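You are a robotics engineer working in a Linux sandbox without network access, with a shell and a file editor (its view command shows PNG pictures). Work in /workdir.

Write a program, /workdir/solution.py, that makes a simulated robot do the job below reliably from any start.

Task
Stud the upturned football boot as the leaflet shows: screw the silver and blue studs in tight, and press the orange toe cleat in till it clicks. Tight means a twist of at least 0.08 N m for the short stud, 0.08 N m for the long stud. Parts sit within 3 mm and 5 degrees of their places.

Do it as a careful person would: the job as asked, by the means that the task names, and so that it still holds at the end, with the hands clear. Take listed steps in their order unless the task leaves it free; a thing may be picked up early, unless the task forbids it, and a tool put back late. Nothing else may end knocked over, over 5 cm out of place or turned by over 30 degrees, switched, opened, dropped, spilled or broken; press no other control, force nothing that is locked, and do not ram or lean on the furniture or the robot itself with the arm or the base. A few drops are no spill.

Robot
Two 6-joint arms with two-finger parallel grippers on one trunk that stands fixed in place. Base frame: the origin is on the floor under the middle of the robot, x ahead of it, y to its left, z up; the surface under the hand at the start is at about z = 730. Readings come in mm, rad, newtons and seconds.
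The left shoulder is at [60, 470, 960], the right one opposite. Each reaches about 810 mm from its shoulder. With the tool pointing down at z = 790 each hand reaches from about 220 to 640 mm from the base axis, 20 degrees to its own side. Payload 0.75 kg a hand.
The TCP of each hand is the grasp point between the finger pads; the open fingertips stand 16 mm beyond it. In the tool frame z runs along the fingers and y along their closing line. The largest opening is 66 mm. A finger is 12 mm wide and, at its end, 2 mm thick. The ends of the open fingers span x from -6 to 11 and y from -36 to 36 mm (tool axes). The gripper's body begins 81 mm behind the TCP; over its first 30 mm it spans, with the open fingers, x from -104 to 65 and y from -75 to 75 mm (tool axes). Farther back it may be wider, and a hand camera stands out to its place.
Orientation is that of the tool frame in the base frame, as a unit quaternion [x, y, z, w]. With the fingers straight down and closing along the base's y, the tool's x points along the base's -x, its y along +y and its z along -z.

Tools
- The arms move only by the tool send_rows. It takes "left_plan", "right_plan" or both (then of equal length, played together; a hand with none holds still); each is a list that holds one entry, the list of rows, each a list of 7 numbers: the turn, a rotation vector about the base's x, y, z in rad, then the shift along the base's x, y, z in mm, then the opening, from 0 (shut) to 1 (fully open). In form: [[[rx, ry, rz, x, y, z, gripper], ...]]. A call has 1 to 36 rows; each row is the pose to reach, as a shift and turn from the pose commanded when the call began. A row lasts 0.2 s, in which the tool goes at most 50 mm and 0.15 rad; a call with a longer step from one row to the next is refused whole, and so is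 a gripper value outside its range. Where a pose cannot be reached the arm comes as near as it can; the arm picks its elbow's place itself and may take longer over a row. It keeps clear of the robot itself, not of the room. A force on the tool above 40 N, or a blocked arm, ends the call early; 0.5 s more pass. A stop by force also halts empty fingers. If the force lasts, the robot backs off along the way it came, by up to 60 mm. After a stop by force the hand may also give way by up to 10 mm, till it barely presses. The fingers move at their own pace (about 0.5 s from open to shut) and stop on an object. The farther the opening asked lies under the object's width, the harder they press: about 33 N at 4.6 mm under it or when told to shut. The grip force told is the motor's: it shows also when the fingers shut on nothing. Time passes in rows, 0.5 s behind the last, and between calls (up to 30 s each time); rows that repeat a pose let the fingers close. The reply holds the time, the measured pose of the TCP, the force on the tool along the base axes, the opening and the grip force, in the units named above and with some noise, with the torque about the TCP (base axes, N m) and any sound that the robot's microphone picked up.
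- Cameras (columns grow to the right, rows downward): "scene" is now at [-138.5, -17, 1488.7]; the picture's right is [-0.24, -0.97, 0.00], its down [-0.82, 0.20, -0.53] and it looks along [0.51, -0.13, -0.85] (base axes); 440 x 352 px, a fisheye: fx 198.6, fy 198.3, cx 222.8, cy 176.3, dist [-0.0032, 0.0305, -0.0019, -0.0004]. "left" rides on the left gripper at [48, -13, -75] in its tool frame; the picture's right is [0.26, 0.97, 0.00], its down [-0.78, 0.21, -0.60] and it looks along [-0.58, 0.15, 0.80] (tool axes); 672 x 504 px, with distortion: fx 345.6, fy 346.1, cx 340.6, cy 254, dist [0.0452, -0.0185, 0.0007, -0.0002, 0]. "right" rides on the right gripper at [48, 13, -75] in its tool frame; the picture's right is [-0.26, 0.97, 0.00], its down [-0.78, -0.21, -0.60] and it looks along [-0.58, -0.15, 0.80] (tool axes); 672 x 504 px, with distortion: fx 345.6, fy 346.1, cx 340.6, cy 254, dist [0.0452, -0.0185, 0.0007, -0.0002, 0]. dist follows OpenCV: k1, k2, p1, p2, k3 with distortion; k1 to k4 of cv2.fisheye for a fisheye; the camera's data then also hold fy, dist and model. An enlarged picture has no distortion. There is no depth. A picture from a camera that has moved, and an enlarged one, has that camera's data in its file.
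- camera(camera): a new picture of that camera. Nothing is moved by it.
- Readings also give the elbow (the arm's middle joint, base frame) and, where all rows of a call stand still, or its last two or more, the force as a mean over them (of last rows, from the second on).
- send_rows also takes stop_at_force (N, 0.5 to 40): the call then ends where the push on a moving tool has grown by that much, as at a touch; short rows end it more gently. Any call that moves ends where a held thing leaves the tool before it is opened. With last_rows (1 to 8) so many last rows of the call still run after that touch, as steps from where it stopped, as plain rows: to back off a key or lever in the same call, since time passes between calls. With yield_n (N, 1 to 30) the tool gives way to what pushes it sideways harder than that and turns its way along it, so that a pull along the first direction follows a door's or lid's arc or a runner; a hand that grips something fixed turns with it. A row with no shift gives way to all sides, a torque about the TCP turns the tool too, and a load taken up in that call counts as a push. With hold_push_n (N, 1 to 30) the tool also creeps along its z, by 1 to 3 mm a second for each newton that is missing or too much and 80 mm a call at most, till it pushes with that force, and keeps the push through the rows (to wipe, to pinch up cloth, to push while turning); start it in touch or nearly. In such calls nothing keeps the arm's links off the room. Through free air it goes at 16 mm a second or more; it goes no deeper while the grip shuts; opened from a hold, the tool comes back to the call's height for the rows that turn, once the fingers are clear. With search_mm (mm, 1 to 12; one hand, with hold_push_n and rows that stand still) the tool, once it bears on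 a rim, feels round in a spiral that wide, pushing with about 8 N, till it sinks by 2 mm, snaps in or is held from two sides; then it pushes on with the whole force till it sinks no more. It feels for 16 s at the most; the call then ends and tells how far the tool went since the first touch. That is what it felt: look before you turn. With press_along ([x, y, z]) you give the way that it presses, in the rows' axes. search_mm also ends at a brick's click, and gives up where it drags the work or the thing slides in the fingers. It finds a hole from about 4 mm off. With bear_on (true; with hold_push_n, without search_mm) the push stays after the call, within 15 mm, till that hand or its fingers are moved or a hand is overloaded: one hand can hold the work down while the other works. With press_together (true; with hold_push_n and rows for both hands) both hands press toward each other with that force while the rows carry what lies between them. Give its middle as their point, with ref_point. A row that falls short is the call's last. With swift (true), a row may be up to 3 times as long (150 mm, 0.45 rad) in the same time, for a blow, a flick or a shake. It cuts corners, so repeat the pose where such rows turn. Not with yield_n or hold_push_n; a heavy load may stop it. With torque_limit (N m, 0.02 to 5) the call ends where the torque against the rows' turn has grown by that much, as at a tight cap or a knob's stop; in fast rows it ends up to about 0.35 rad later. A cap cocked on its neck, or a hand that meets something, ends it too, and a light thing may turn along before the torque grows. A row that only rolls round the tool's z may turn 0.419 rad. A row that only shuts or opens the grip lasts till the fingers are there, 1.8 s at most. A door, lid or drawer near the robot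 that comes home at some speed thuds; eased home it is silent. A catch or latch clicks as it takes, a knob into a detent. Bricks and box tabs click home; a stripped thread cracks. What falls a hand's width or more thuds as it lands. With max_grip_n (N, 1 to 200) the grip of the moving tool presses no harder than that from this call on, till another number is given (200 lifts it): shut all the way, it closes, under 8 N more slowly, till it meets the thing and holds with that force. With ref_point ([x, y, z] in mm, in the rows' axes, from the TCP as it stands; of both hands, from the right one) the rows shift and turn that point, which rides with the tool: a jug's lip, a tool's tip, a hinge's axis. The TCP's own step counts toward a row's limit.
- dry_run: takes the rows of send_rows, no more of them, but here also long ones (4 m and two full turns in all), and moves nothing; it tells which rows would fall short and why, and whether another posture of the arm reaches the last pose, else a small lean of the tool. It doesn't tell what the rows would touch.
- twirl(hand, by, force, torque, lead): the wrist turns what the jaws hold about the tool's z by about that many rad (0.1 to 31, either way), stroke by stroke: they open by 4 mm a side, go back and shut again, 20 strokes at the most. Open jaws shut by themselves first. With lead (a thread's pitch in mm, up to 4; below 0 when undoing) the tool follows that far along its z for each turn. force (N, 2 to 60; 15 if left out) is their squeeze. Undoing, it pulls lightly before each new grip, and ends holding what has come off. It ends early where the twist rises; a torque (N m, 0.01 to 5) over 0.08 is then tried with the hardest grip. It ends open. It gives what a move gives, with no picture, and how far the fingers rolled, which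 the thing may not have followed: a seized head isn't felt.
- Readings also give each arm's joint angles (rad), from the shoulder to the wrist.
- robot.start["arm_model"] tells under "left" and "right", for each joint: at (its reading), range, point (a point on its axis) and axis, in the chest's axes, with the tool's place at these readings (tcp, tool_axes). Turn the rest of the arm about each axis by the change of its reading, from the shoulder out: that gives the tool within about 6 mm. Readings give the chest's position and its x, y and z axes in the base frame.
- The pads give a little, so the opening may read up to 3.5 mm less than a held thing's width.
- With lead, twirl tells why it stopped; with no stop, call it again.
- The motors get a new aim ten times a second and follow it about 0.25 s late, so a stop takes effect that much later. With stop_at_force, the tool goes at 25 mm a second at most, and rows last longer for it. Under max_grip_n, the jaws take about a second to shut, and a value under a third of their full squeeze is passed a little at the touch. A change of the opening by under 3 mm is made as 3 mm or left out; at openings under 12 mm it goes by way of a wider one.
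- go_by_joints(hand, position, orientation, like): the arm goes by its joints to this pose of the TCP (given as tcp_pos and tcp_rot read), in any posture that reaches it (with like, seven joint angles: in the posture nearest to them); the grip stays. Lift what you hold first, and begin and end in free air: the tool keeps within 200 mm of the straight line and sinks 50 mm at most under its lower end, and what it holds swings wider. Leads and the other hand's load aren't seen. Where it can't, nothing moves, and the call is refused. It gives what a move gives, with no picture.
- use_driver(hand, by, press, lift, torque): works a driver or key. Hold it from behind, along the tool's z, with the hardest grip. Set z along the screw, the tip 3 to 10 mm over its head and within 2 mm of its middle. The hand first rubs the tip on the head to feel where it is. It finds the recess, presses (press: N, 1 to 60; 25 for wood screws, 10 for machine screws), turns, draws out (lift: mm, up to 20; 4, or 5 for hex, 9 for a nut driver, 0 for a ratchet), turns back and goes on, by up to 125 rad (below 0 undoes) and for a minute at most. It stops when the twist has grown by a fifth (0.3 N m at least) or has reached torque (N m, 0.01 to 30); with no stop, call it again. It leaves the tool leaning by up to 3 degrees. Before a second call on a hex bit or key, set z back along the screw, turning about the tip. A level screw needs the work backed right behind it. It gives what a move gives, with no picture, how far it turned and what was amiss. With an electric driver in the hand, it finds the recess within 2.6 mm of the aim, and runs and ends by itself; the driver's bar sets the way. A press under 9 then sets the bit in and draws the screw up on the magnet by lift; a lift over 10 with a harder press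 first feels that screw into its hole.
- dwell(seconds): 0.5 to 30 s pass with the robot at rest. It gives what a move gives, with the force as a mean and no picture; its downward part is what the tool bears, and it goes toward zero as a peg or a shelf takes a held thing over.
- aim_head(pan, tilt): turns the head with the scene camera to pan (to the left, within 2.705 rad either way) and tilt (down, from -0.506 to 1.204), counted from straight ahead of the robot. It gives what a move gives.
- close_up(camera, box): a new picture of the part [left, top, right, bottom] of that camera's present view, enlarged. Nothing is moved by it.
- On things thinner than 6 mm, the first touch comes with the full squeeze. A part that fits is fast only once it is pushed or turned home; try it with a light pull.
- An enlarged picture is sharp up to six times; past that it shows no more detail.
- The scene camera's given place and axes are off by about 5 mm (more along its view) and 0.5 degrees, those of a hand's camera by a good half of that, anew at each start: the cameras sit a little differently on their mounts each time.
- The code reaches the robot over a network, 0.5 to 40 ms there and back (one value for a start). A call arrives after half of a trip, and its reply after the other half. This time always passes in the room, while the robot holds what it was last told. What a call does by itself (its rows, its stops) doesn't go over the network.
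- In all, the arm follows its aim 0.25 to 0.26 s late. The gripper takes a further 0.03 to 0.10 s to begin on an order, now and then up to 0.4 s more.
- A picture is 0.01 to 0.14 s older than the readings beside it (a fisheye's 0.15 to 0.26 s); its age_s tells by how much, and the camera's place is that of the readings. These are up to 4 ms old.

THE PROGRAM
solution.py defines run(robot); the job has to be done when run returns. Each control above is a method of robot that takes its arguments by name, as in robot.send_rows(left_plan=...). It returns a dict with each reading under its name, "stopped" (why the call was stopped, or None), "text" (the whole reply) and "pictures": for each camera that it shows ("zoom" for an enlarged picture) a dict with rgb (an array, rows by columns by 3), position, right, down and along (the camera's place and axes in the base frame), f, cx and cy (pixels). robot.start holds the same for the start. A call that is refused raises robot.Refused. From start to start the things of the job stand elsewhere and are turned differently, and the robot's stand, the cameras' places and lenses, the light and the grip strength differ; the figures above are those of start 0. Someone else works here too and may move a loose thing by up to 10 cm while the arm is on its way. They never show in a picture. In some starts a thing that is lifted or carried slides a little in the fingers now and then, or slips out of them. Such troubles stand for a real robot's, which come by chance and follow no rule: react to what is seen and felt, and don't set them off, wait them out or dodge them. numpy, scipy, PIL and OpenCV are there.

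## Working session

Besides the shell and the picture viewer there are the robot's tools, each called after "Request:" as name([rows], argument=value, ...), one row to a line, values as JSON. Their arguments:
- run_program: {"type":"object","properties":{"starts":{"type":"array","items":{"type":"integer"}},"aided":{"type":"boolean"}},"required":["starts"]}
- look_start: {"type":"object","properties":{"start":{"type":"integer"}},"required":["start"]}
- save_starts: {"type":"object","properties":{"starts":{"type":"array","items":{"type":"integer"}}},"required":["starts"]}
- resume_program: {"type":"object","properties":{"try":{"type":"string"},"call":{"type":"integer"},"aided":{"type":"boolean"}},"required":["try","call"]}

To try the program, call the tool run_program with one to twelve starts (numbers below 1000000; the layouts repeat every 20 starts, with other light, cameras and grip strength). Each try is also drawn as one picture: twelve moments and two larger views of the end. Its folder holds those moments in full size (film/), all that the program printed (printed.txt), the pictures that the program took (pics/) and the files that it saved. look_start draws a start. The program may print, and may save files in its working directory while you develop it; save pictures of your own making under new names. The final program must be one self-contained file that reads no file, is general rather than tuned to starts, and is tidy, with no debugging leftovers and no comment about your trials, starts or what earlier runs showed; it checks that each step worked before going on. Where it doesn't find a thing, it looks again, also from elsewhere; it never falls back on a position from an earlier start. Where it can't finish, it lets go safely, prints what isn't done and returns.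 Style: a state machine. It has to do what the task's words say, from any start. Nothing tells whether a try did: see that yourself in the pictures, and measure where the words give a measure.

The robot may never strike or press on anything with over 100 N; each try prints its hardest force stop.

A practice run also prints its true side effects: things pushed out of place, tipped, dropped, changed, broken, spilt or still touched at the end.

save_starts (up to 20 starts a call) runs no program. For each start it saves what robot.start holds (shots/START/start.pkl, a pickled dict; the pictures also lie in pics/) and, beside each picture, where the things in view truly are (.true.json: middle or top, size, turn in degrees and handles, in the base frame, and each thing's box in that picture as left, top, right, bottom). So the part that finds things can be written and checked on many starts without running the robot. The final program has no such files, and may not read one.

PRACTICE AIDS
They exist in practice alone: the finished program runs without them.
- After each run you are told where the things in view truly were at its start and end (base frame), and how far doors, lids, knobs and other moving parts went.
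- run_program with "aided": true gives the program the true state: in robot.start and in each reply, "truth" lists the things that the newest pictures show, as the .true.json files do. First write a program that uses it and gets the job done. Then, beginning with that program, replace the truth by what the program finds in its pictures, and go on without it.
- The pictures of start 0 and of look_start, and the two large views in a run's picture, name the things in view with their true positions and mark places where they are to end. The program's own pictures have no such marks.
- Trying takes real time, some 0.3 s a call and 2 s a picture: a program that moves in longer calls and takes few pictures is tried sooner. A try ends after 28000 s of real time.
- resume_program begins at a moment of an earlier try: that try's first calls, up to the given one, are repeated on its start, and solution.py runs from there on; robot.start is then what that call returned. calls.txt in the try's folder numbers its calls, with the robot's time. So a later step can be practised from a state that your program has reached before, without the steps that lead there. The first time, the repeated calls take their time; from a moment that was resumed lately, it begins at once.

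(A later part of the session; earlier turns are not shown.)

View /workdir/pics/scenes.png

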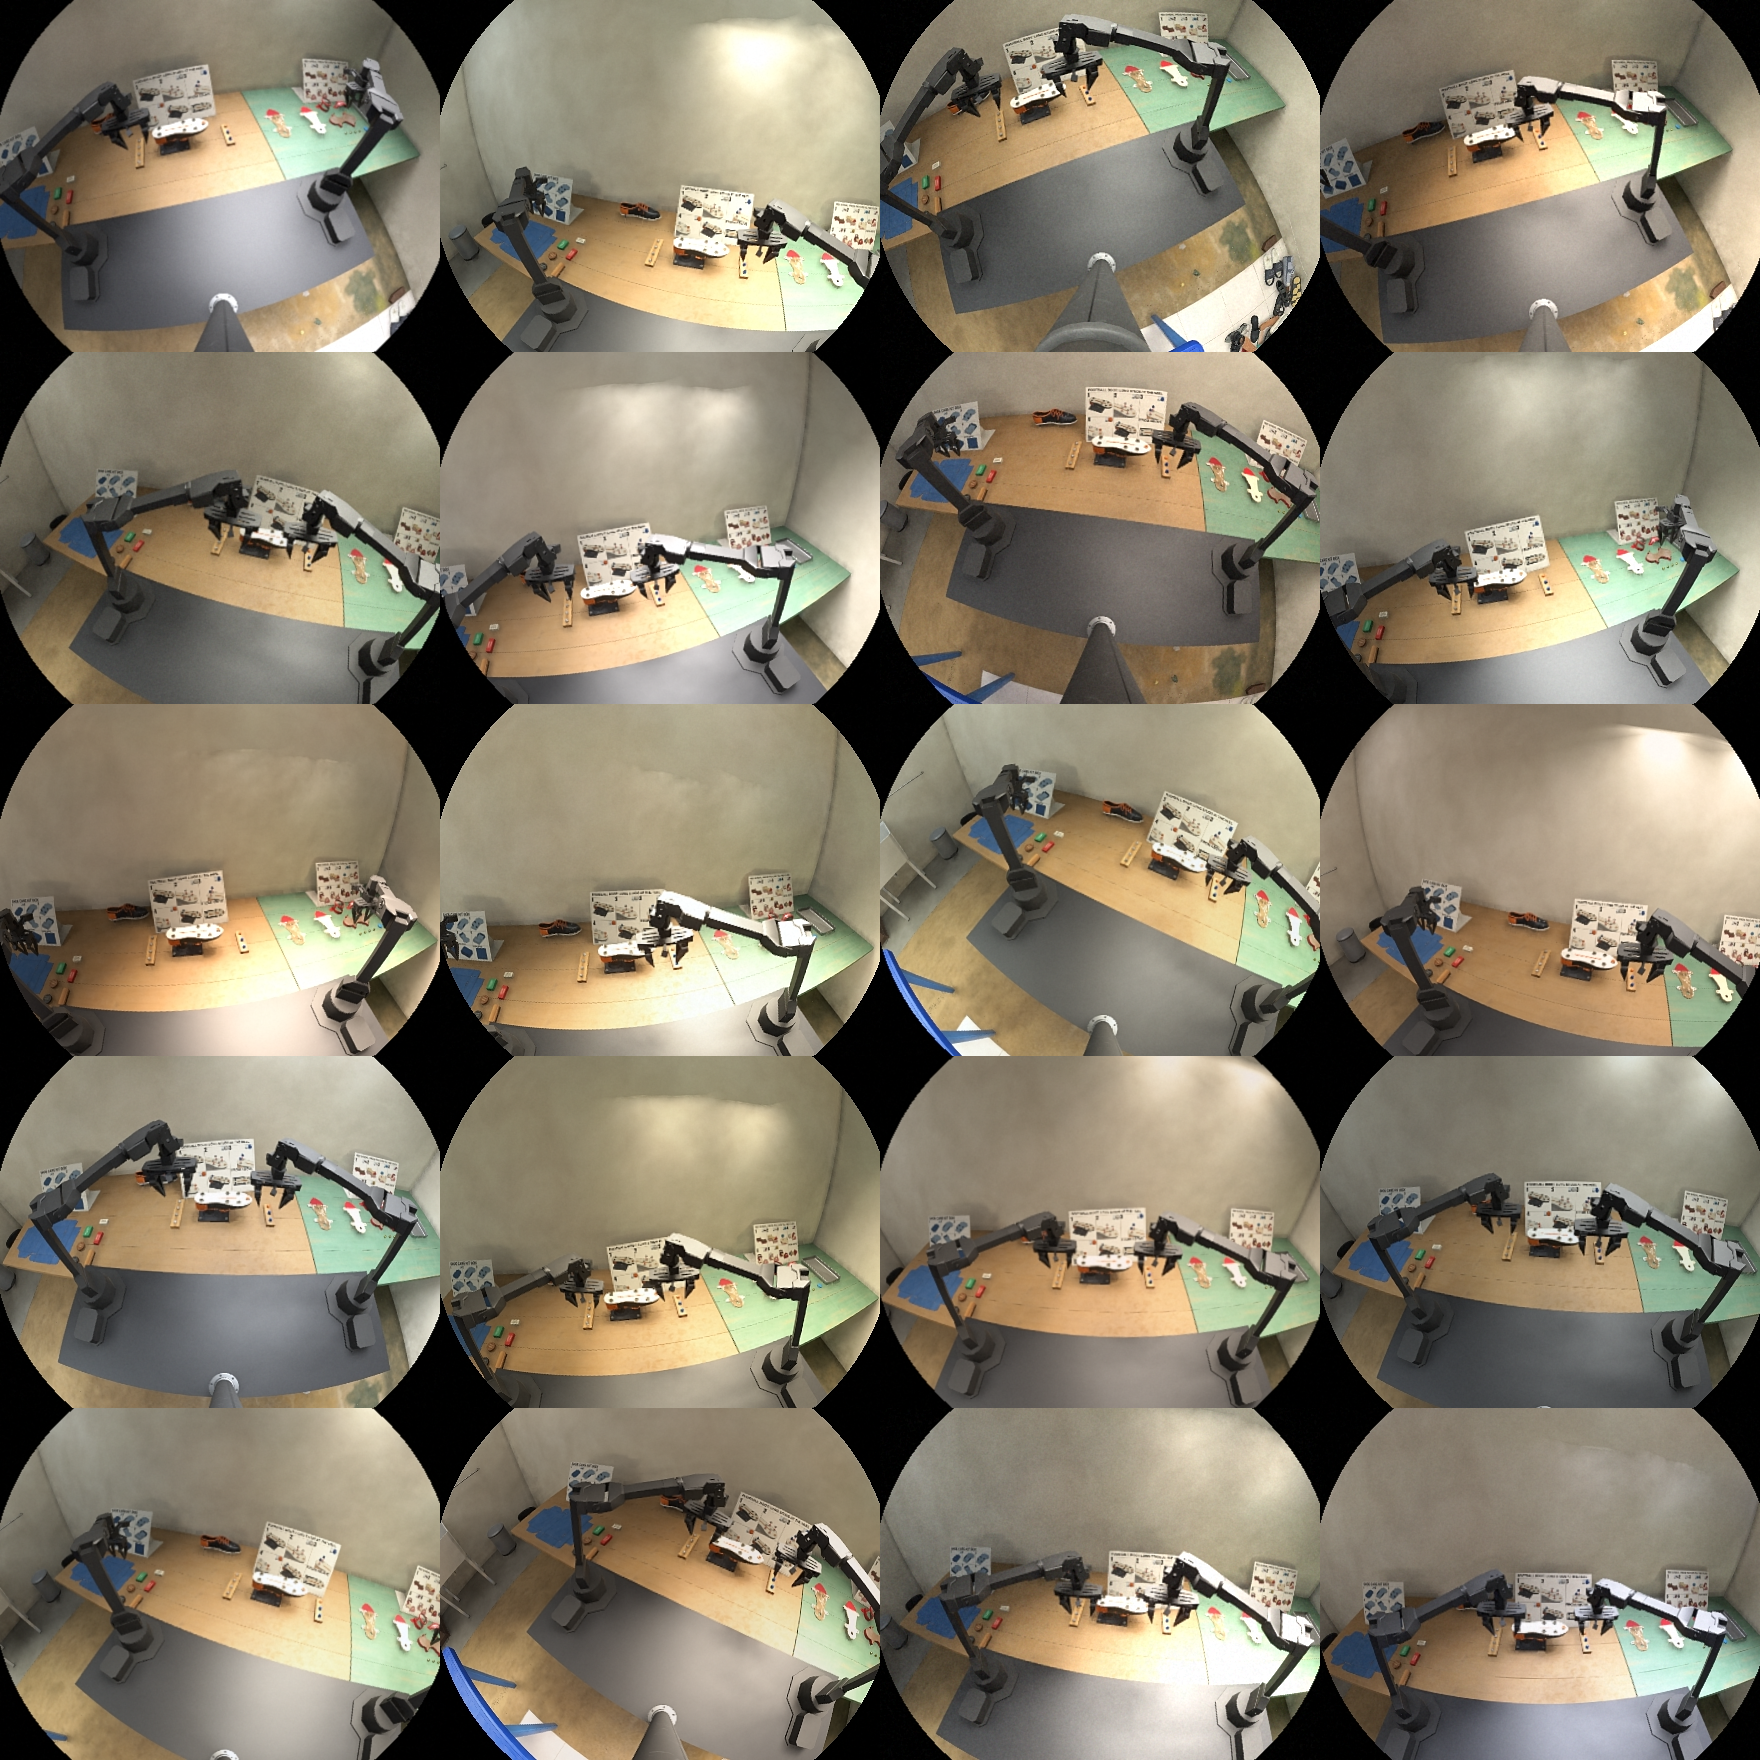

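```bash
cd /workdir && cat > solution.py <<'EOF'
import numpy as np
from scipy.spatial.transform import Rotation as Rot

def run(robot):
    print(robot.start.get('truth'))
    r = robot.aim_head(pan=0.0, tilt=0.7)
    print(r['text']); print(r.keys())
    r = robot.camera(camera='scene')
    print(r['text']); print(r.get('truth'))
    r = robot.close_up(camera='scene', box=[180,130,270,200])
    print(r['text']); print({k:v for k,v in r['pictures']['zoom'].items() if k!='rgb'}, r['pictures']['zoom']['rgb'].shape)
    print(r.get('truth'))
    r = robot.send_rows(left_plan=[[[0,0,0,8*i,-15*i,-8*i,1] for i in range(1,11)]])
    print(r['text']); print(r['pictures'].keys()); print(r.get('truth'))
    r = robot.close_up(camera='left', box=[200,200,480,410])
    print(r['text']); print({k:v for k,v in r['pictures']['zoom'].items() if k!='rgb'}, r['pictures']['zoom']['rgb'].shape)
    r = robot.send_rows(left_plan=[[[0,-0.05*i,0,8*i,0,0,1] for i in range(1,11)]])
    print(r['text']); print(r['pictures'].keys()); print(r.get('truth'))
    r = robot.close_up(camera='left', box=[170,130,510,385])
    r = robot.camera(camera='left')
EOF
```

```text
(no output)
```

Request:
run_program(starts=[0], aided=true)

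```text
start 0: the program ran to its end; ended at 6 s after 8 calls; force stops 0; side effects: none; picture: runs/003_start0/film.png
truly, at the start (base frame, mm): short stud middle [485.0, 255.0, 754.0], turned -90.0 degrees; short stud middle [533.0, 255.0, 754.0], turned -90.0 degrees; short stud middle [581.0, 255.0, 754.0], turned -90.0 degrees; short stud middle [629.0, 255.0, 754.0], turned -90.0 degrees; new footbed middle [572.0, -760.0, 748.0], turned 0.0 degrees
truly, at the end (base frame, mm): short stud middle [533.0, 255.0, 754.0], turned -90.0 degrees; short stud middle [581.0, 255.0, 754.0], turned -90.0 degrees; short stud middle [629.0, 255.0, 754.0], turned -90.0 degrees; toe cleat middle [605.0, -215.0, 753.0], turned -90.0 degrees; leaflet middle [818.0, 23.0, 863.0], turned -87.0 degrees; new footbed middle [572.0, -760.0, 748.0], turned 0.0 degrees
z': [744.0, 769.0]}, {'name': 'long stud', 'centre': [557.0, -215.0, 757.0], 'size': [16.0, 18.0, 24.0], 'yaw': -90.0, 'tilt': 0, 'foot_top_z': [744.0, 769.0]}, {'name': 'toe cleat', 'centre': [605.0, -215.0, 753.0], 'size': [16.0, 16.0, 18.0], 'yaw': -90.0, 'tilt': 0, 'foot_top_z': [745.0, 762.0]}, {'name': 'new footbed', 'centre': [572.0, -760.0, 748.0], 'size': [245.0, 137.0, 5.0], 'yaw': 0.0, 'tilt': 0, 'foot_top_z': [746.0, 751.0]}, {'name': 'leaflet', 'centre': [818.0, 23.0, 863.0], 'size': [420.0, 193.0, 265.0], 'yaw': -87.0, 'tilt': 0, 'foot_top_z': [730.0, 995.0]}]
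2.42 times; it has an f, cx and cy of its own
{'position': array([ 346.2,    2.7, 1054.6]), 'right': array([-0.2558,  0.9668, -0.0039]), 'down': array([0.7732, 0.207 , 0.5993]), 'along': array([ 0.5802,  0.1503, -0.8005]), 'f': 835.7, 'cx': 337.3, 'cy': 131.2, 'age_s': 0.043} (506, 672, 3)
t: 6.4
left_tcp_pos: [473.9, 13.9, 951.4]
left_tcp_rot: [0.008, 0.973, 0.016, 0.23]
left_ft_force: [11.1, -15.4, 2.2]
left_moment: [0.11, 0.14, 0.06]
left_width: 66.0
left_finger_force: 0.0
left_joint angles: [0.958, 0.848, 0.0, 0.67, -0.4, 1.382, 0.969]
left_elbow: [212.0, 254.0, 1114.0]
right_tcp_pos: [336.5, -707.8, 1064.5]
right_tcp_rot: [0.0, 1.0, 0.011, -0.013]
right_ft_force: [0.5, -0.9, 0.7]
right_moment: [0.05, 0.06, 0.0]
right_width: 66.0
right_finger_force: 0.1
right_joint angles: [-0.71, 0.04, 0.0, 1.508, 0.0, 1.628, -0.71]
right_elbow: [113.9, -516.9, 1257.0]
left joints allow a turn about the tool's z of: [4.014, -2.094]
chest position: [0.1, 0.0, 960.0]
chest axes: [[1.0, 0.0, 0.0], [0.0, 1.0, 0.0], [0.0, 0.0, 1.0]]
head pan, tilt: [-0.002, 0.702]
dict_keys([])
[{'name': 'short stud', 'centre': [485.0, 255.0, 754.0], 'size': [16.0, 18.0, 18.0], 'yaw': -90.0, 'tilt': 0, 'foot_top_z': [744.0, 763.0]}, {'name': 'short stud', 'centre': [533.0, 255.0, 754.0], 'size': [16.0, 18.0, 18.0], 'yaw': -90.0, 'tilt': 0, 'foot_top_z': [744.0, 763.0]}, {'name': 'short stud', 'centre': [581.0, 255.0, 754.0], 'size': [16.0, 18.0, 18.0], 'yaw': -90.0, 'tilt': 0, 'foot_top_z': [744.0, 763.0]}, {'name': 'short stud', 'centre': [629.0, 255.0, 754.0], 'size': [16.0, 18.0, 18.0], 'yaw': -90.0, 'tilt': 0, 'foot_top_z': [744.0, 763.0]}, {'name': 'leaflet', 'centre': [818.0, 23.0, 863.0], 'size': [420.0, 193.0, 265.0], 'yaw': -87.0, 'tilt': 0, 'foot_top_z': [730.0, 995.0]}, {'name': 'new footbed',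 'centre': [572.0, -760.0, 748.0], 'size': [245.0, 137.0, 5.0], 'yaw': 0.0, 'tilt': 0, 'foot_top_z': [746.0, 751.0]}]
```

```bash
cd /workdir && ls -R runs/003_start0; cat runs/003_start0/calls.txt; cut -c1-400 runs/003_start0/printed.txt
```

```text
runs/003_start0:
calls.txt
film
film.png
pics
printed.txt
solution.py

runs/003_start0/film:
00_0s.png
01_0s.png
02_1s.png
03_1s.png
04_1s.png
05_1s.png
06_6s.png
07_6s.png
08_6s.png
09_6s.png
10_6s.png
11_6s.png

runs/003_start0/pics:
000_left.json
000_left.png
000_right.json
000_right.png
000_scene.json
000_scene.png
002_scene.json
002_scene.png
003_zoom.json
003_zoom.png
005_zoom.json
005_zoom.png
008_zoom.json
008_zoom.png
009_left.json
009_left.png
1 1.2 s aim_head
2 1.2 s camera
3 1.2 s close_up
4 3.9 s send_rows
5 3.9 s close_up
6 6.4 s send_rows
7 6.4 s close_up
8 6.4 s camera
[{'name': 'short stud', 'centre': [485.0, 255.0, 754.0], 'size': [16.0, 18.0, 18.0], 'yaw': -90.0, 'tilt': 0, 'foot_top_z': [744.0, 763.0]}, {'name': 'short stud', 'centre': [533.0, 255.0, 754.0], 'size': [16.0, 18.0, 18.0], 'yaw': -90.0, 'tilt': 0, 'foot_top_z': [744.0, 763.0]}, {'name': 'short stud', 'centre': [581.0, 255.0, 754.0], 'size': [16.0, 18.0, 18.0], 'yaw': -90.0, 'tilt': 0, 'foot_top_
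t: 1.2
left_tcp_pos: [316.0, 160.7, 1055.0]
left_tcp_rot: [0.001, 1.0, 0.005, -0.003]
left_ft_force: [0.6, 0.8, 0.5]
left_moment: [0.01, 0.08, -0.05]
left_width: 66.0
left_finger_force: 0.0
left_joint angles: [0.88, 0.15, 0.0, 1.396, -0.002, 1.606, 0.878]
left_elbow: [126.0, 389.9, 1248.0]
right_tcp_pos: [336.5, -707.9, 1064.7]
right_tcp_rot: [0.0, 1.0, 0.011, -0.013]
right_ft_force: [1.2, -1.1, 1.6]
right_moment: [0.08, 0.08, -0.02]
right_width: 66.0
right_finger_force: 0.1
right_joint angles: [-0.71, 0.04, 0.0, 1.506, 0.0, 1.63, -0.71]
right_elbow: [113.9, -516.9, 1257.0]
chest position: [0.1, 0.0, 960.0]
chest axes: [[1.0, 0.0, 0.0], [0.0, 1.0, 0.0], [0.0, 0.0, 1.0]]
head pan, tilt: [-0.002, 0.702]
dict_keys(['stopped', 'text', 't', 'left_tcp_pos', 'left_tcp_rot', 'left_ft_force', 'left_moment', 'left_width', 'left_finger_force', 'left_joint angles', 'left_elbow', 'right_tcp_pos', 'right_tcp_rot', 'right_ft_force', 'right_moment', 'right_width', 'right_finger_force', 'right_joint angles', 'right_elbow', 'chest position', 'chest axes', 'head pan, tilt', 'truth', 'pictures'])
taken
[{'name': 'short stud', 'centre': [485.0, 255.0, 754.0], 'size': [16.0, 18.0, 18.0], 'yaw': -90.0, 'tilt': 0, 'foot_top_z': [744.0, 763.0]}, {'name': 'short stud', 'centre': [533.0, 255.0, 754.0], 'size': [16.0, 18.0, 18.0], 'yaw': -90.0, 'tilt': 0, 'foot_top_z': [744.0, 763.0]}, {'name': 'short stud', 'centre': [581.0, 255.0, 754.0], 'size': [16.0, 18.0, 18.0], 'yaw': -90.0, 'tilt': 0, 'foot_top_
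4.72 times; it has an f, cx and cy of its own
{'position': array([-1.1940e+02, -1.0000e-01,  1.5137e+03]), 'right': array([-0.001, -1.   ,  0.   ]), 'down': array([-6.454e-01,  7.000e-04, -7.639e-01]), 'along': array([ 0.7639, -0.0008, -0.6454]), 'f': 936.4, 'cx': 208.9, 'cy': 275.9, 'age_s': 0.201} (440, 440, 3)
[{'name': 'short stud', 'centre': [485.0, 255.0, 754.0], 'size': [16.0, 18.0, 18.0], 'yaw': -90.0, 'tilt': 0, 'foot_top_z': [744.0, 763.0]}, {'name': 'short stud', 'centre': [533.0, 255.0, 754.0], 'size': [16.0, 18.0, 18.0], 'yaw': -90.0, 'tilt': 0, 'foot_top_z': [744.0, 763.0]}, {'name': 'short stud', 'centre': [581.0, 255.0, 754.0], 'size': [16.0, 18.0, 18.0], 'yaw': -90.0, 'tilt': 0, 'foot_top_
t: 3.9
left_tcp_pos: [395.3, 15.0, 979.6]
left_tcp_rot: [0.001, 1.0, -0.002, 0.002]
left_ft_force: [-4.5, 6.1, -1.4]
left_moment: [-0.11, -0.14, 0.0]
left_width: 66.0
left_finger_force: 0.1
left_joint angles: [0.935, 0.967, 0.0, 0.271, 0.0, 1.899, 0.932]
left_elbow: [227.0, 244.0, 1080.9]
left hand out of reach, approached as far as the arm can: row 10 (row 10: the arm is stretched; short by 4.0 mm and 0.0 rad)
right_tcp_pos: [336.5, -707.8, 1064.6]
right_tcp_rot: [0.0, 1.0, 0.011, -0.013]
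right_ft_force: [0.9, -1.4, 0.9]
right_moment: [0.1, 0.05, -0.02]
right_width: 66.0
right_finger_force: 0.2
right_joint angles: [-0.71, 0.04, 0.0, 1.506, 0.0, 1.63, -0.71]
right_elbow: [113.9, -516.9, 1257.0]
left joints allow a turn about the tool's z of: [3.84, -2.094]
chest position: [0.1, 0.0, 960.0]
chest axes: [[1.0, 0.0, 0.0], [0.0, 1.0, 0.0], [0.0, 0.0, 1.0]]
head pan, tilt: [-0.002, 0.702]
dict_keys([])
[{'name': 'short stud', 'centre': [485.0, 255.0, 754.0], 'size': [16.0, 18.0, 18.0], 'yaw': -90.0, 'tilt': 0, 'foot_top_z': [744.0, 763.0]}, {'name': 'short stud', 'centre': [533.0, 255.0, 754.0], 'size': [16.0, 18.0, 18.0], 'yaw': -90.0, 'tilt': 0, 'foot_top_z': [744.0, 763.0]}, {'name': 'short stud', 'centre': [581.0, 255.0, 754.0], 'size': [16.0, 18.0, 18.0], 'yaw': -90.0, 'tilt': 0, 'foot_top_
2.42 times; it has an f, cx and cy of its own
{'position': array([ 346.2,    2.7, 1054.6]), 'right': array([-0.2558,  0.9668, -0.0039]), 'down': array([0.7732, 0.207 , 0.5993]), 'along': array([ 0.5802,  0.1503, -0.8005]), 'f': 835.7, 'cx': 337.3, 'cy': 131.2, 'age_s': 0.043} (506, 672, 3)
t: 6.4
left_tcp_pos: [473.9, 13.9, 951.4]
left_tcp_rot: [0.008, 0.973, 0.016, 0.23]
left_ft_force: [11.1, -15.4, 2.2]
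left_moment: [0.11, 0.14, 0.06]
left_width: 66.0
left_finger_force: 0.0
left_joint angles: [0.958, 0.848, 0.0, 0.67, -0.4, 1.382, 0.969]
left_elbow: [212.0, 254.0, 1114.0]
right_tcp_pos: [336.5, -707.8, 1064.5]
right_tcp_rot: [0.0, 1.0, 0.011, -0.013]
right_ft_force: [0.5, -0.9, 0.7]
right_moment: [0.05, 0.06, 0.0]
right_width: 66.0
right_finger_force: 0.1
right_joint angles: [-0.71, 0.04, 0.0, 1.508, 0.0, 1.628, -0.71]
right_elbow: [113.9, -516.9, 1257.0]
left joints allow a turn about the tool's z of: [4.014, -2.094]
chest position: [0.1, 0.0, 960.0]
chest axes: [[1.0, 0.0, 0.0], [0.0, 1.0, 0.0], [0.0, 0.0, 1.0]]
head pan, tilt: [-0.002, 0.702]
dict_keys([])
[{'name': 'short stud', 'centre': [485.0, 255.0, 754.0], 'size': [16.0, 18.0, 18.0], 'yaw': -90.0, 'tilt': 0, 'foot_top_z': [744.0, 763.0]}, {'name': 'short stud', 'centre': [533.0, 255.0, 754.0], 'size': [16.0, 18.0, 18.0], 'yaw': -90.0, 'tilt': 0, 'foot_top_z': [744.0, 763.0]}, {'name': 'short stud', 'centre': [581.0, 255.0, 754.0], 'size': [16.0, 18.0, 18.0], 'yaw': -90.0, 'tilt': 0, 'foot_top_
```

View /workdir/runs/003_start0/film.png

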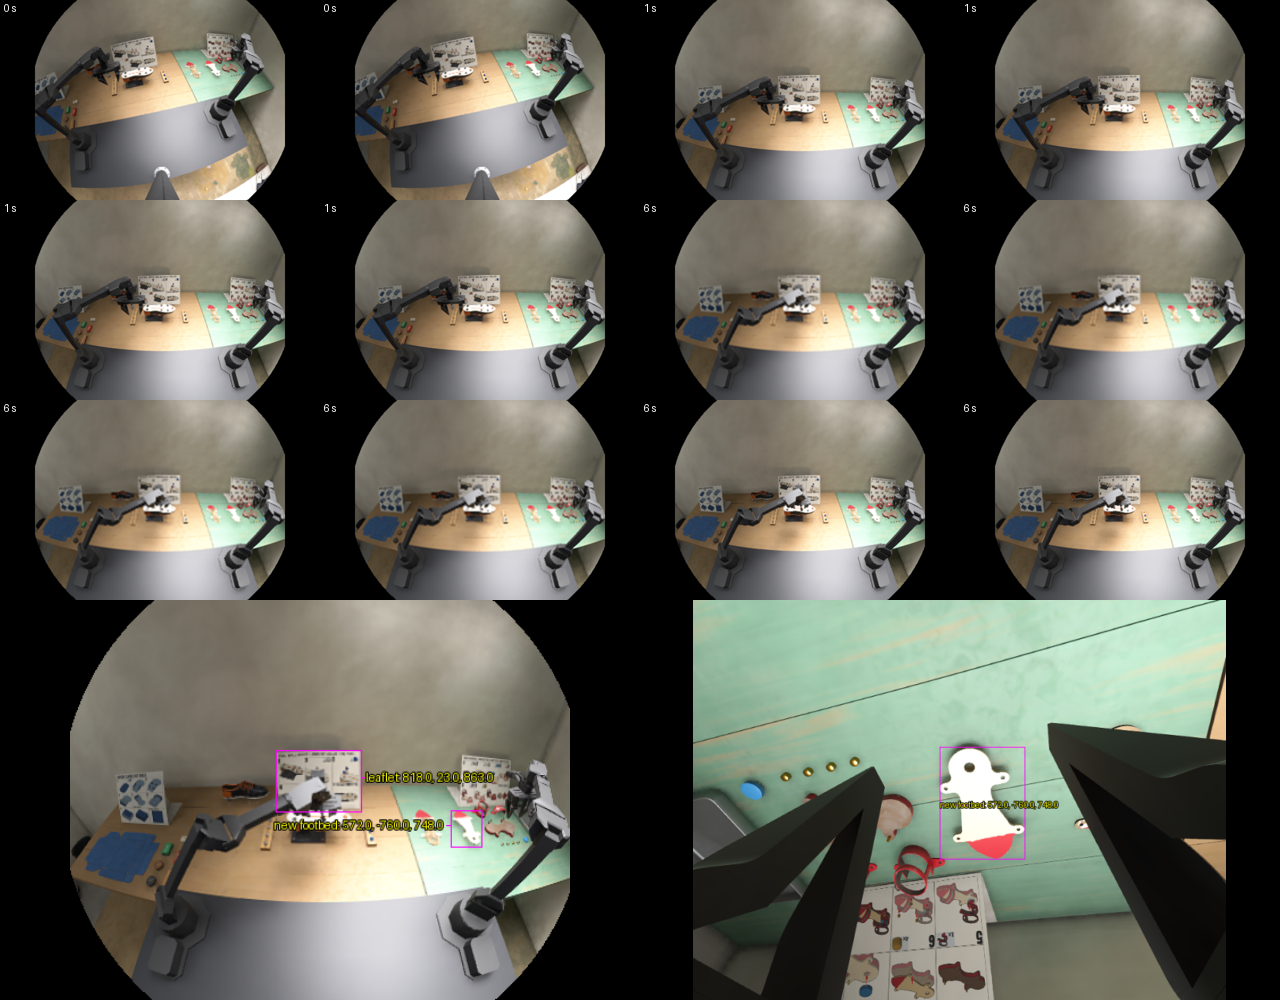

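View /workdir/runs/003_start0/pics/003_zoom.png

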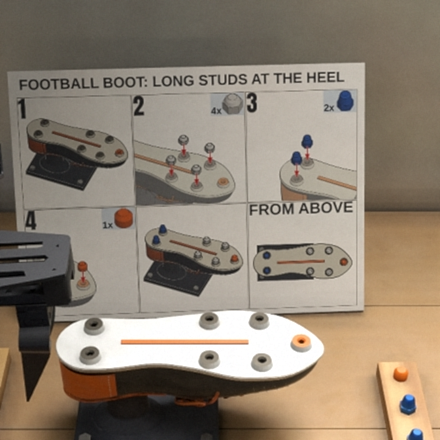

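View /workdir/runs/003_start0/pics/005_zoom.png

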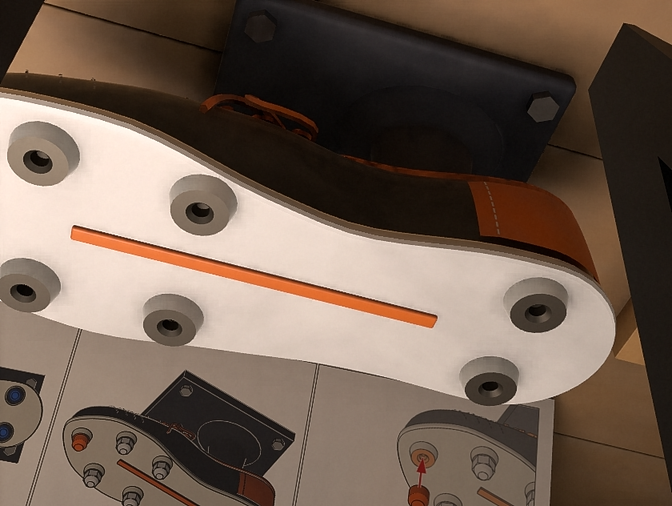

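View /workdir/runs/003_start0/pics/009_left.png

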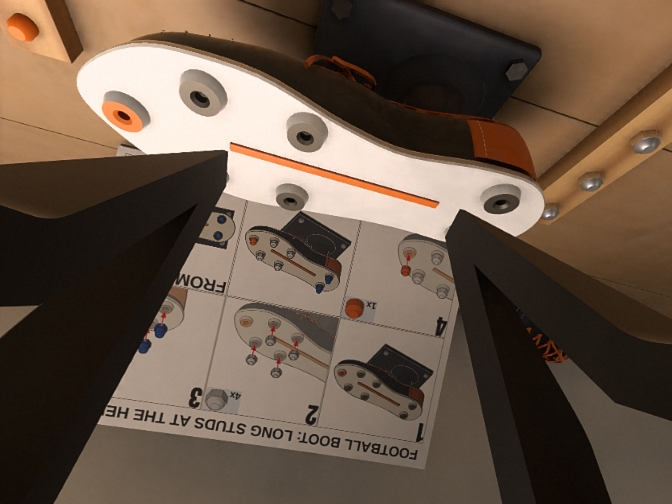

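```bash
cd /workdir && mkdir -p dev && cat > dev/tri.py <<'EOF'
import json,numpy as np,cv2,pickle
def ray(j,u,v):
    c=json.load(open(j))
    if c.get('model')=='radial':
        x,y=cv2.undistortPoints(np.array([[[u,v]]],float),np.array([[c['f'],0,c['cx']],[0,c['fy'],c['cy']],[0,0,1]]),np.array(c['dist']))[0,0]
    else: x,y=(u-c['cx'])/c['f'],(v-c['cy'])/c['f']
    d=np.array(c['along'])+x*np.array(c['right'])+y*np.array(c['down'])
    return np.array(c['position']),d/np.linalg.norm(d)
def tri(rs):
    A=sum(np.eye(3)-np.outer(d,d) for o,d in rs); b=sum((np.eye(3)-np.outer(d,d))@o for o,d in rs)
    return np.linalg.solve(A,b)
P='runs/003_start0/pics/'
sc={'hn':(89,354),'hf':(94,324),'mn':(209,357),'mf':(209,319),'fn':(261,359),'ff':(259,320),'toe':(301,341)}
z={'hn':(537,313),'hf':(490,386),'mn':(200,210),'mf':(170,326),'fn':(38,161),'ff':(21,292)}
for k in sc:
    r=ray(P+'003_zoom.json',*sc[k])
    print(k,[np.round(r[0]+r[1]*(h-r[0][2])/r[1][2],0) for h in (830,850,870)], np.round(tri([r,ray(P+'005_zoom.json',*z[k])])) if k in z else '')
d=pickle.load(open('shots/0/start.pkl','rb'))
for h in ('left','right'):
    p=np.array(d['arm_model'][h]['point']); print(np.linalg.norm(p[3]-p[1]),np.linalg.norm(p[5]-p[3]),np.linalg.norm(p[5]-d['arm_model'][h]['tcp']))
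EOF
python3 dev/tri.py; cat runs/003_start0/pics/003_zoom.json; python3 -c "import scipy,cv2,numpy;print(scipy.__version__,cv2.__version__,numpy.__version__)"; python3 -c "import matplotlib"
```

```text
hn [array([565., 123., 830.]), array([545., 119., 850.]), array([525., 115., 870.])] [524. 115. 876.]
hf [array([610., 122., 830.]), array([589., 118., 850.]), array([568., 115., 870.])] [560. 112. 880.]
mn [array([561.,  -1., 830.]), array([541.,  -1., 850.]), array([521.,  -1., 870.])] [442.   2. 951.]
mf [array([618.,  -1., 830.]), array([597.,  -1., 850.]), array([575.,  -1., 870.])] [583.   2. 862.]
fn [array([558., -54., 830.]), array([538., -53., 850.]), array([518., -51., 870.])] [547. -52. 836.]
ff [array([617., -55., 830.]), array([595., -53., 850.]), array([573., -51., 870.])] [613. -54. 833.]
toe [array([584., -97., 830.]), array([564., -94., 850.]), array([543., -91., 870.])] 
305.8439144400293 299.9637644783116 199.8137382664165
305.83801267991527 300.0994168604798 199.72333363931213
{"position": [-119.4, -0.1, 1513.7], "right": [-0.001, -1.0, 0.0], "down": [-0.6454, 0.0007, -0.7639], "along": [0.7639, -0.0008, -0.6454], "f": 936.4, "cx": 208.9, "cy": 275.9, "age_s": 0.201}1.16.1 4.12.0 2.3.5Traceback (most recent call last):
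  File "<string>", line 1, in <module>
    import matplotlib
ModuleNotFoundError: No module named 'matplotlib'
```

```bash
cd /workdir && cat > dev/lib0.py <<'EOF'
import math, pickle
import numpy as np, cv2
from scipy.spatial.transform import Rotation as Rot
np.set_printoptions(precision=2, suppress=True, linewidth=200)

def tool_rot(az, tilt, up=False):
    """fingers lean by tilt toward azimuth az; camera under (or on top if up)"""
    a, t = math.radians(az), math.radians(tilt)
    h = np.array([math.cos(a), math.sin(a), 0.0])
    z = h*math.sin(t) + np.array([0,0,-1.0])*math.cos(t)
    x = -(h*math.cos(t) + np.array([0,0,1.0])*math.sin(t))
    if up: x = -x
    return np.column_stack([x, np.cross(z, x), z])

class Arm:
    def __init__(s, robot, name):
        s.robot, s.name = robot, name
        s.take(robot.start)
        s.cp, s.cR = s.p.copy(), s.R.copy()
        s.g = min(1.0, s.w/66.0)
    def take(s, r):
        s.r = r
        s.p = np.array(r[s.name+'_tcp_pos']); s.R = Rot.from_quat(r[s.name+'_tcp_rot']).as_matrix()
        s.q = np.array(r[s.name+'_joint angles'])[[0,1,3,4,5,6]]
        s.f = np.array(r[s.name+'_ft_force']); s.m = np.array(r[s.name+'_moment']); s.w = r[s.name+'_width']; s.ff = r[s.name+'_finger_force']
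    def send(s, rows, **k):
        r = s.robot.send_rows(**{s.name+'_plan': [[[float(v) for v in row] for row in rows]]}, **k)
        s.take(r)
        s.cp = s.cp + np.array(rows[-1][3:6]); s.cR = Rot.from_rotvec(rows[-1][:3]).as_matrix() @ s.cR
        s.g = rows[-1][6]
        return r
    def move(s, p=None, R=None, g=None, step=30.0, astep=0.12, hold=0, **k):
        p = s.cp if p is None else np.array(p, float); R = s.cR if R is None else R; g = s.g if g is None else g
        d = p - s.cp; w = Rot.from_matrix(R @ s.cR.T).as_rotvec()
        n = max(1, int(math.ceil(max(np.linalg.norm(d)/step, np.linalg.norm(w)/astep))))
        if n + hold > 36:
            s.move(s.cp + d/2, Rot.from_rotvec(w/2).as_matrix() @ s.cR, g, step, astep, 0, **k)
            return s.move(p, R, g, step, astep, hold, **k)
        rows = [list(w*i/n) + list(d*i/n) + [g] for i in range(1, n+1)]
        return s.send(rows + [rows[-1]]*hold, **k)
    def settle(s, p, R, n=2):
        for i in range(n):
            s.move(s.cp + (np.array(p) - s.p), R @ s.R.T @ s.cR, hold=1)
    def show(s, tag=''):
        notes = [l for l in s.r['text'].split('\n') if not l.startswith(('t:', 'left_', 'right_', 'chest', 'head', 'left joints allow', 'right joints allow'))]
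        print(tag, 't%.1f' % s.r['t'], 'p', s.p, 'err', s.p - s.cp, 'rot', np.degrees(Rot.from_matrix(s.R @ s.cR.T).as_rotvec()), 'q', s.q, 'f', s.f, 'm', s.m, 'w', s.w, s.ff, s.r['stopped'] or '', *notes)

def project(pic, P):
    d = np.array(P, float) - pic['position']
    z = d @ pic['along']
    return np.array([pic['cx'] + pic['f']*(d @ pic['right'])/z, pic['cy'] + pic['f']*(d @ pic['down'])/z])
LOG = []
def snap(arm, tag, box=None):
    r = arm.robot.camera(camera=arm.name) if box is None else arm.robot.close_up(camera=arm.name, box=[int(b) for b in box])
    pic = r['pictures'][arm.name if box is None else 'zoom']
    cv2.imwrite('%s.png' % tag, pic['rgb'][:, :, ::-1])
    LOG.append(dict(tag=tag, hand=arm.name, p=arm.p, R=arm.R, q=arm.q, w=arm.w, pic={k: v for k, v in pic.items() if k != 'rgb'}))
    pickle.dump(LOG, open('log.pkl', 'wb'))
    return pic
def truth(r, *names):
    return [(t['name'], t['centre'], t['yaw'], t['tilt']) for t in r.get('truth', []) if any(n in t['name'] for n in names or ('stud', 'cleat'))]
EOF
cat > dev/e1.py <<'EOF'
def run(robot):
    L, Rr = Arm(robot, 'left'), Arm(robot, 'right')
    robot.aim_head(pan=0.0, tilt=0.7)
    for i, (p, az, t) in enumerate([((470,170,930),-30,15), ((500,60,900),-40,35), ((540,220,900),-50,40), ((440,100,880),-20,45),((430,255,810),0,20),((520,255,790),0,30)]):
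        R = tool_rot(az, t)
        L.move(p, R); L.show('L%d' % i); L.settle(p, R, 1); L.show('  ')
        snap(L, 'L%d' % i)
    snap(L, 'L5z', (256,170,424,296))
    L.move((450,255,950), tool_rot(0,0))
    Rr.move((380,-300,1000))
    for i, (p, az, t) in enumerate([((470,-150,930),30,15), ((500,-50,900),40,35), ((540,-200,900),50,40), ((440,-100,880),20,45),((470,-215,810),0,25),((545,-215,790),10,35)]):
        R = tool_rot(az, t)
        Rr.move(p, R); Rr.show('R%d' % i); Rr.settle(p, R, 1); Rr.show('  ')
        snap(Rr, 'R%d' % i)
    snap(Rr, 'R5z', (256,170,424,296))
    Rr.move((400,-215,950), tool_rot(0,0))
    Rr.move((400,-60,950), tool_rot(90,70)); Rr.show()
    L.move((400,120,950), tool_rot(-45,10)); L.show()
    L.move((400,120,950), tool_rot(-90,10)); L.show()
    snap(Rr, 'Rh'); snap(L, 'Lh')
    robot.close_up(camera='scene', box=[160,130,280,230])
EOF
cat dev/lib0.py dev/e1.py > solution.py
```

```text
(no output)
```

Request:
run_program(starts=[0])

```text
start 0: the program ran to its end; ended at 47 s after 48 calls; force stops 0; side effects: none; picture: runs/004_start0/film.png
truly, at the start (base frame, mm): short stud middle [485.0, 255.0, 754.0], turned -90.0 degrees; short stud middle [533.0, 255.0, 754.0], turned -90.0 degrees; short stud middle [581.0, 255.0, 754.0], turned -90.0 degrees; short stud middle [629.0, 255.0, 754.0], turned -90.0 degrees; new footbed middle [572.0, -760.0, 748.0], turned 0.0 degrees
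truly, at the end (base frame, mm): short stud middle [485.0, 255.0, 754.0], turned -90.0 degrees; short stud middle [533.0, 255.0, 754.0], turned -90.0 degrees; short stud middle [581.0, 255.0, 754.0], turned -90.0 degrees; short stud middle [629.0, 255.0, 754.0], turned -90.0 degrees; long stud middle [509.0, -215.0, 757.0], turned -90.0 degrees; long stud middle [557.0, -215.0, 757.0], turned -90.0 degrees; leaflet middle [818.0, 23.0, 863.0], turned -87.0 degrees
1.1] rot [-0.93  0.25 -0.53] q [ 0.68  0.42  1.44 -0.06  1.04  0.19] f [-6.7 -6.4 -0.8] m [-0.08  0.17 -0.06] w 66.0 0.1 
   t24.9 p [ 470.9 -147.3  928.4] err [-4.2 -2.5 -0.5] rot [-0.96  0.22  0.  ] q [ 0.68  0.45  1.41 -0.05  1.03  0.17] f [-7.9 -5.6 -1. ] m [-0.13  0.1  -0.04] w 66.0 0.1 
R1 t26.3 p [495.6 -54.6 896.6] err [-4.4 -4.6 -3.4] rot [-0.89  0.58 -0.61] q [ 0.78  0.58  1.39 -0.1   0.58  0.16] f [-7.  -6.9  0.6] m [-0.04  0.11 -0.06] w 66.0 0.1 
   t27.2 p [500.2 -48.4 898.7] err [-4.2 -3.  -4.7] rot [-0.86  0.15 -0.56] q [ 0.78  0.59  1.37 -0.09  0.57  0.14] f [-7.1 -6.7  0.9] m [-0.16  0.12 -0.02] w 66.0 0.1 
R2 t28.9 p [ 537.7 -197.5  883.4] err [ -2.3   2.5 -16.6] rot [-0.9   1.23 -0.38] q [ 0.42  0.45  1.7   0.66  0.46 -0.97] f [ 7.8  4.7 -3.1] m [-0.02 -0.15 -0.04] w 66.0 0.0 
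   t29.8 p [ 539.7 -201.4  897.3] err [ -2.6   1.1 -19.3] rot [-0.89  1.49 -0.22] q [ 0.4   0.43  1.7   0.7   0.48 -1.01] f [ 5.7  2.2 -3.1] m [-0.07 -0.16 -0.06] w 66.0 0.1 
R3 t31.7 p [ 433.1 -103.3  879.7] err [-6.9 -3.3 -0.3] rot [-0.96 -0.44 -0.35] q [ 0.93  0.4   1.87 -1.18  0.45  1.57] f [-3.5 -6.1  1. ] m [0.1  0.01 0.13] w 66.0 0.0 
   t32.6 p [439.2 -99.6 879.9] err [-7.7 -2.9 -0.4] rot [-0.89 -0.17 -0.48] q [ 0.92  0.41  1.85 -1.14  0.43  1.53] f [-5.2 -5.7  2. ] m [-0.13 -0.02 -0.09] w 66.0 0.0 
R4 t34.1 p [ 465.9 -215.7  811.9] err [-4.1 -0.7  1.9] rot [-1.06 -0.41  0.  ] q [ 0.68  0.48  1.84 -0.57  0.55  1.12] f [-6.  -4.8  0.3] m [ 0.16 -0.09  0.1 ] w 66.0 0.1 
   t35.0 p [ 469.2 -216.2  808.5] err [-4.9 -1.9  0.4] rot [-1.26  0.22 -0.15] q [ 0.66  0.5   1.83 -0.52  0.54  1.08] f [-6.5 -4.2  2.1] m [-0.16  0.05 -0.07] w 66.0 0.2 
R5 t36.2 p [ 538.3 -217.7  788.9] err [-6.7 -2.7 -1.1] rot [-1.11  0.33 -0.47] q [ 0.57  0.63  1.73 -0.84  0.33  1.15] f [-7.1 -3.5  3.8] m [-0.1   0.06 -0.12] w 66.0 0.1 
   t37.1 p [ 546.4 -214.7  789.4] err [-5.3 -2.4 -1.7] rot [-0.91 -0.07 -0.32] q [ 0.56  0.64  1.71 -0.83  0.29  1.13] f [-5.6 -4.4  4.9] m [-0.11  0.06 -0.1 ] w 66.0 0.0 
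 t43.1 p [396.5 -62.1 947. ] err [-3.5 -2.1 -3. ] rot [-0.33  0.78 -0.54] q [ 0.58  0.41  1.87  1.66  0.9  -2.19] f [-6.8 -3.3  1.8] m [-0.19 -0.07 -0.1 ] w 66.0 0.0 
 t45.0 p [397.8 126.  950.6] err [-2.2  6.   0.6] rot [0.11 1.16 0.5 ] q [0.79 0.35 1.46 0.01 1.17 0.01] f [-6.   6.6 -1.8] m [ 0.17  0.06 -0.01] w 66.0 0.0 
 t46.9 p [396.2 122.2 949.8] err [-3.8  2.2 -0.2] rot [-0.14  1.57  0.27] q [ 0.74  0.4   1.4   0.15  1.25 -0.87] f [-7.   5.8 -2.5] m [-0.08 -0.16  0.06] w 66.0 0.1
```

```bash
cd /workdir && ls runs/004_start0 && cat > dev/mont.py <<'EOF'
import sys,cv2,numpy as np
out,cols,scale=sys.argv[1],int(sys.argv[2]),float(sys.argv[3])
ims=[]
for f in sys.argv[4:]:
    im=cv2.imread(f)
    if im is None: print('missing',f); continue
    if ims and im.shape!=shape: 
        s=min(shape[0]/im.shape[0],shape[1]/im.shape[1]); im=cv2.resize(im,None,fx=s,fy=s)[:shape[0],:shape[1]]; c=np.zeros(shape,np.uint8); c[:im.shape[0],:im.shape[1]]=im; im=c
    if not ims: shape=im.shape
    im=cv2.resize(im,None,fx=scale,fy=scale,interpolation=cv2.INTER_AREA)
    cv2.putText(im,f.split('/')[-1][:-4],(3,14),0,0.45,(0,255,255),1); ims.append(im)
while len(ims)%cols: ims.append(np.zeros_like(ims[0]))
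cv2.imwrite(out,np.vstack([np.hstack(ims[i:i+cols]) for i in range(0,len(ims),cols)]))
EOF
cd runs/004_start0 && head -14 printed.txt; python3 ../../dev/mont.py /workdir/pics/m.png 3 0.8 L0.png L1.png L2.png L3.png L4.png L5.png R0.png R1.png R2.png R3.png R4.png R5.png; python3 ../../dev/mont.py /workdir/pics/m2.png 3 0.9 L5z.png R5z.png Rh.png Lh.png $(ls pics/*zoom.png | tail -1)
```

```text
L0.png
L1.png
L2.png
L3.png
L4.png
L5.png
L5z.png
Lh.png
R0.png
R1.png
R2.png
R3.png
R4.png
R5.png
R5z.png
Rh.png
calls.txt
film
film.png
log.pkl
pics
printed.txt
solution.py
L0 t3.2 p [465.3 172.2 933.4] err [-4.7  2.2  3.4] rot [-0.35  0.58 -0.  ] q [ 0.64  0.38  1.5  -0.02  1.01  0.13] f [-4.4  2.7  0.1] m [0.14 0.12 0.  ] w 66.0 0.1 
   t4.1 p [469.7 171.1 926.8] err [-5.   3.3  0.2] rot [-0.4   0.83 -0.2 ] q [ 0.64  0.4   1.49 -0.03  1.    0.13] f [-7.   4.4 -0.5] m [ 0.08  0.19 -0.03] w 66.0 0.0 
L1 t5.6 p [496.2  65.4 898.3] err [-3.8  5.4 -1.7] rot [-0.11  1.14 -0.01] q [ 0.75  0.55  1.43 -0.04  0.56  0.08] f [-6.9  7.   0.9] m [0.11 0.18 0.03] w 66.0 0.1 
   t6.5 p [500.9  59.5 900.3] err [-2.9  4.9 -1.4] rot [-0.32  0.97 -0.43] q [ 0.76  0.57  1.41 -0.06  0.56  0.09] f [-7.2  6.8  0.3] m [0.   0.07 0.  ] w 66.0 0.1 
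L2 t8.3 p [539.3 221.2 886.3] err [ -0.7   1.2 -13.7] rot [-0.07  2.08 -0.63] q [ 0.35  0.43  1.72  0.74  0.51 -1.09] f [ 7.2 -2.6 -2.8] m [ 0.03 -0.12  0.08] w 66.0 0.0 
   t9.2 p [539.4 222.4 899.2] err [ -1.3   3.6 -14.5] rot [-0.23  2.64 -0.79] q [ 0.36  0.4   1.73  0.74  0.5  -1.08] f [ 6.9 -2.1 -2.7] m [-0.05  0.12 -0.06] w 66.0 0.1 
L3 t11.2 p [437.6 104.  880.5] err [-2.4  4.   0.5] rot [-0.12  0.23 -0.39] q [ 0.91  0.39  1.87 -1.16  0.41  1.54] f [-2.7  5.7  2.9] m [-0.1   0.1  -0.09] w 66.0 0.0 
   t12.1 p [439.5 100.4 880.5] err [-2.9  4.4  1. ] rot [-0.07  0.06 -0.44] q [ 0.92  0.41  1.85 -1.16  0.43  1.54] f [-4.   5.9  1.3] m [-0.11  0.   -0.16] w 66.0 0.0 
L4 t13.8 p [425.5 255.8 804.6] err [-4.5  0.8 -5.4] rot [ 0.21  0.42 -0.54] q [ 0.62  0.38  2.03 -0.43  0.49  0.97] f [ 5.5 -4.7 -4.8] m [-0.14 -0.12 -0.11] w 66.0 0.1 
   t14.8 p [424.9 258.8 805.4] err [ -9.6   4.6 -10. ] rot [ 0.9   1.42 -0.54] q [ 0.62  0.38  2.02 -0.42  0.51  0.96] f [-0.7  0.5 -5.9] m [-0.16 -0.09 -0.03] w 66.0 0.0 
L5 t15.9 p [510.5 258.6 792.8] err [-9.5  3.6  2.8] rot [-0.27  0.57 -0.31] q [ 0.54  0.54  1.85 -0.72  0.38  1.16] f [-5.9  3.4  3.1] m [0.15 0.12 0.15] w 66.0 0.1 
   t16.8 p [521.9 253.9 789. ] err [-7.6  2.5  1.8] rot [-0.43  0.08 -0.59] q [ 0.54  0.58  1.81 -0.75  0.38  1.18] f [-6.   3.9  2.6] m [-0.06 -0.01  0.01] w 66.0 0.1 
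R0 t24.0 p [ 464.9 -155.2  931.1] err [-5.1 -5.2  1.1] rot [-0.93  0.25 -0.53] q [ 0.68  0.42  1.44 -0.06  1.04  0.19] f [-6.7 -6.4 -0.8] m [-0.08  0.17 -0.06] w 66.0 0.1 
   t24.9 p [ 470.9 -147.3  928.4] err [-4.2 -2.5 -0.5] rot [-0.96  0.22  0.  ] q [ 0.68  0.45  1.41 -0.05  1.03  0.17] f [-7.9 -5.6 -1. ] m [-0.13  0.1  -0.04] w 66.0 0.1 
```

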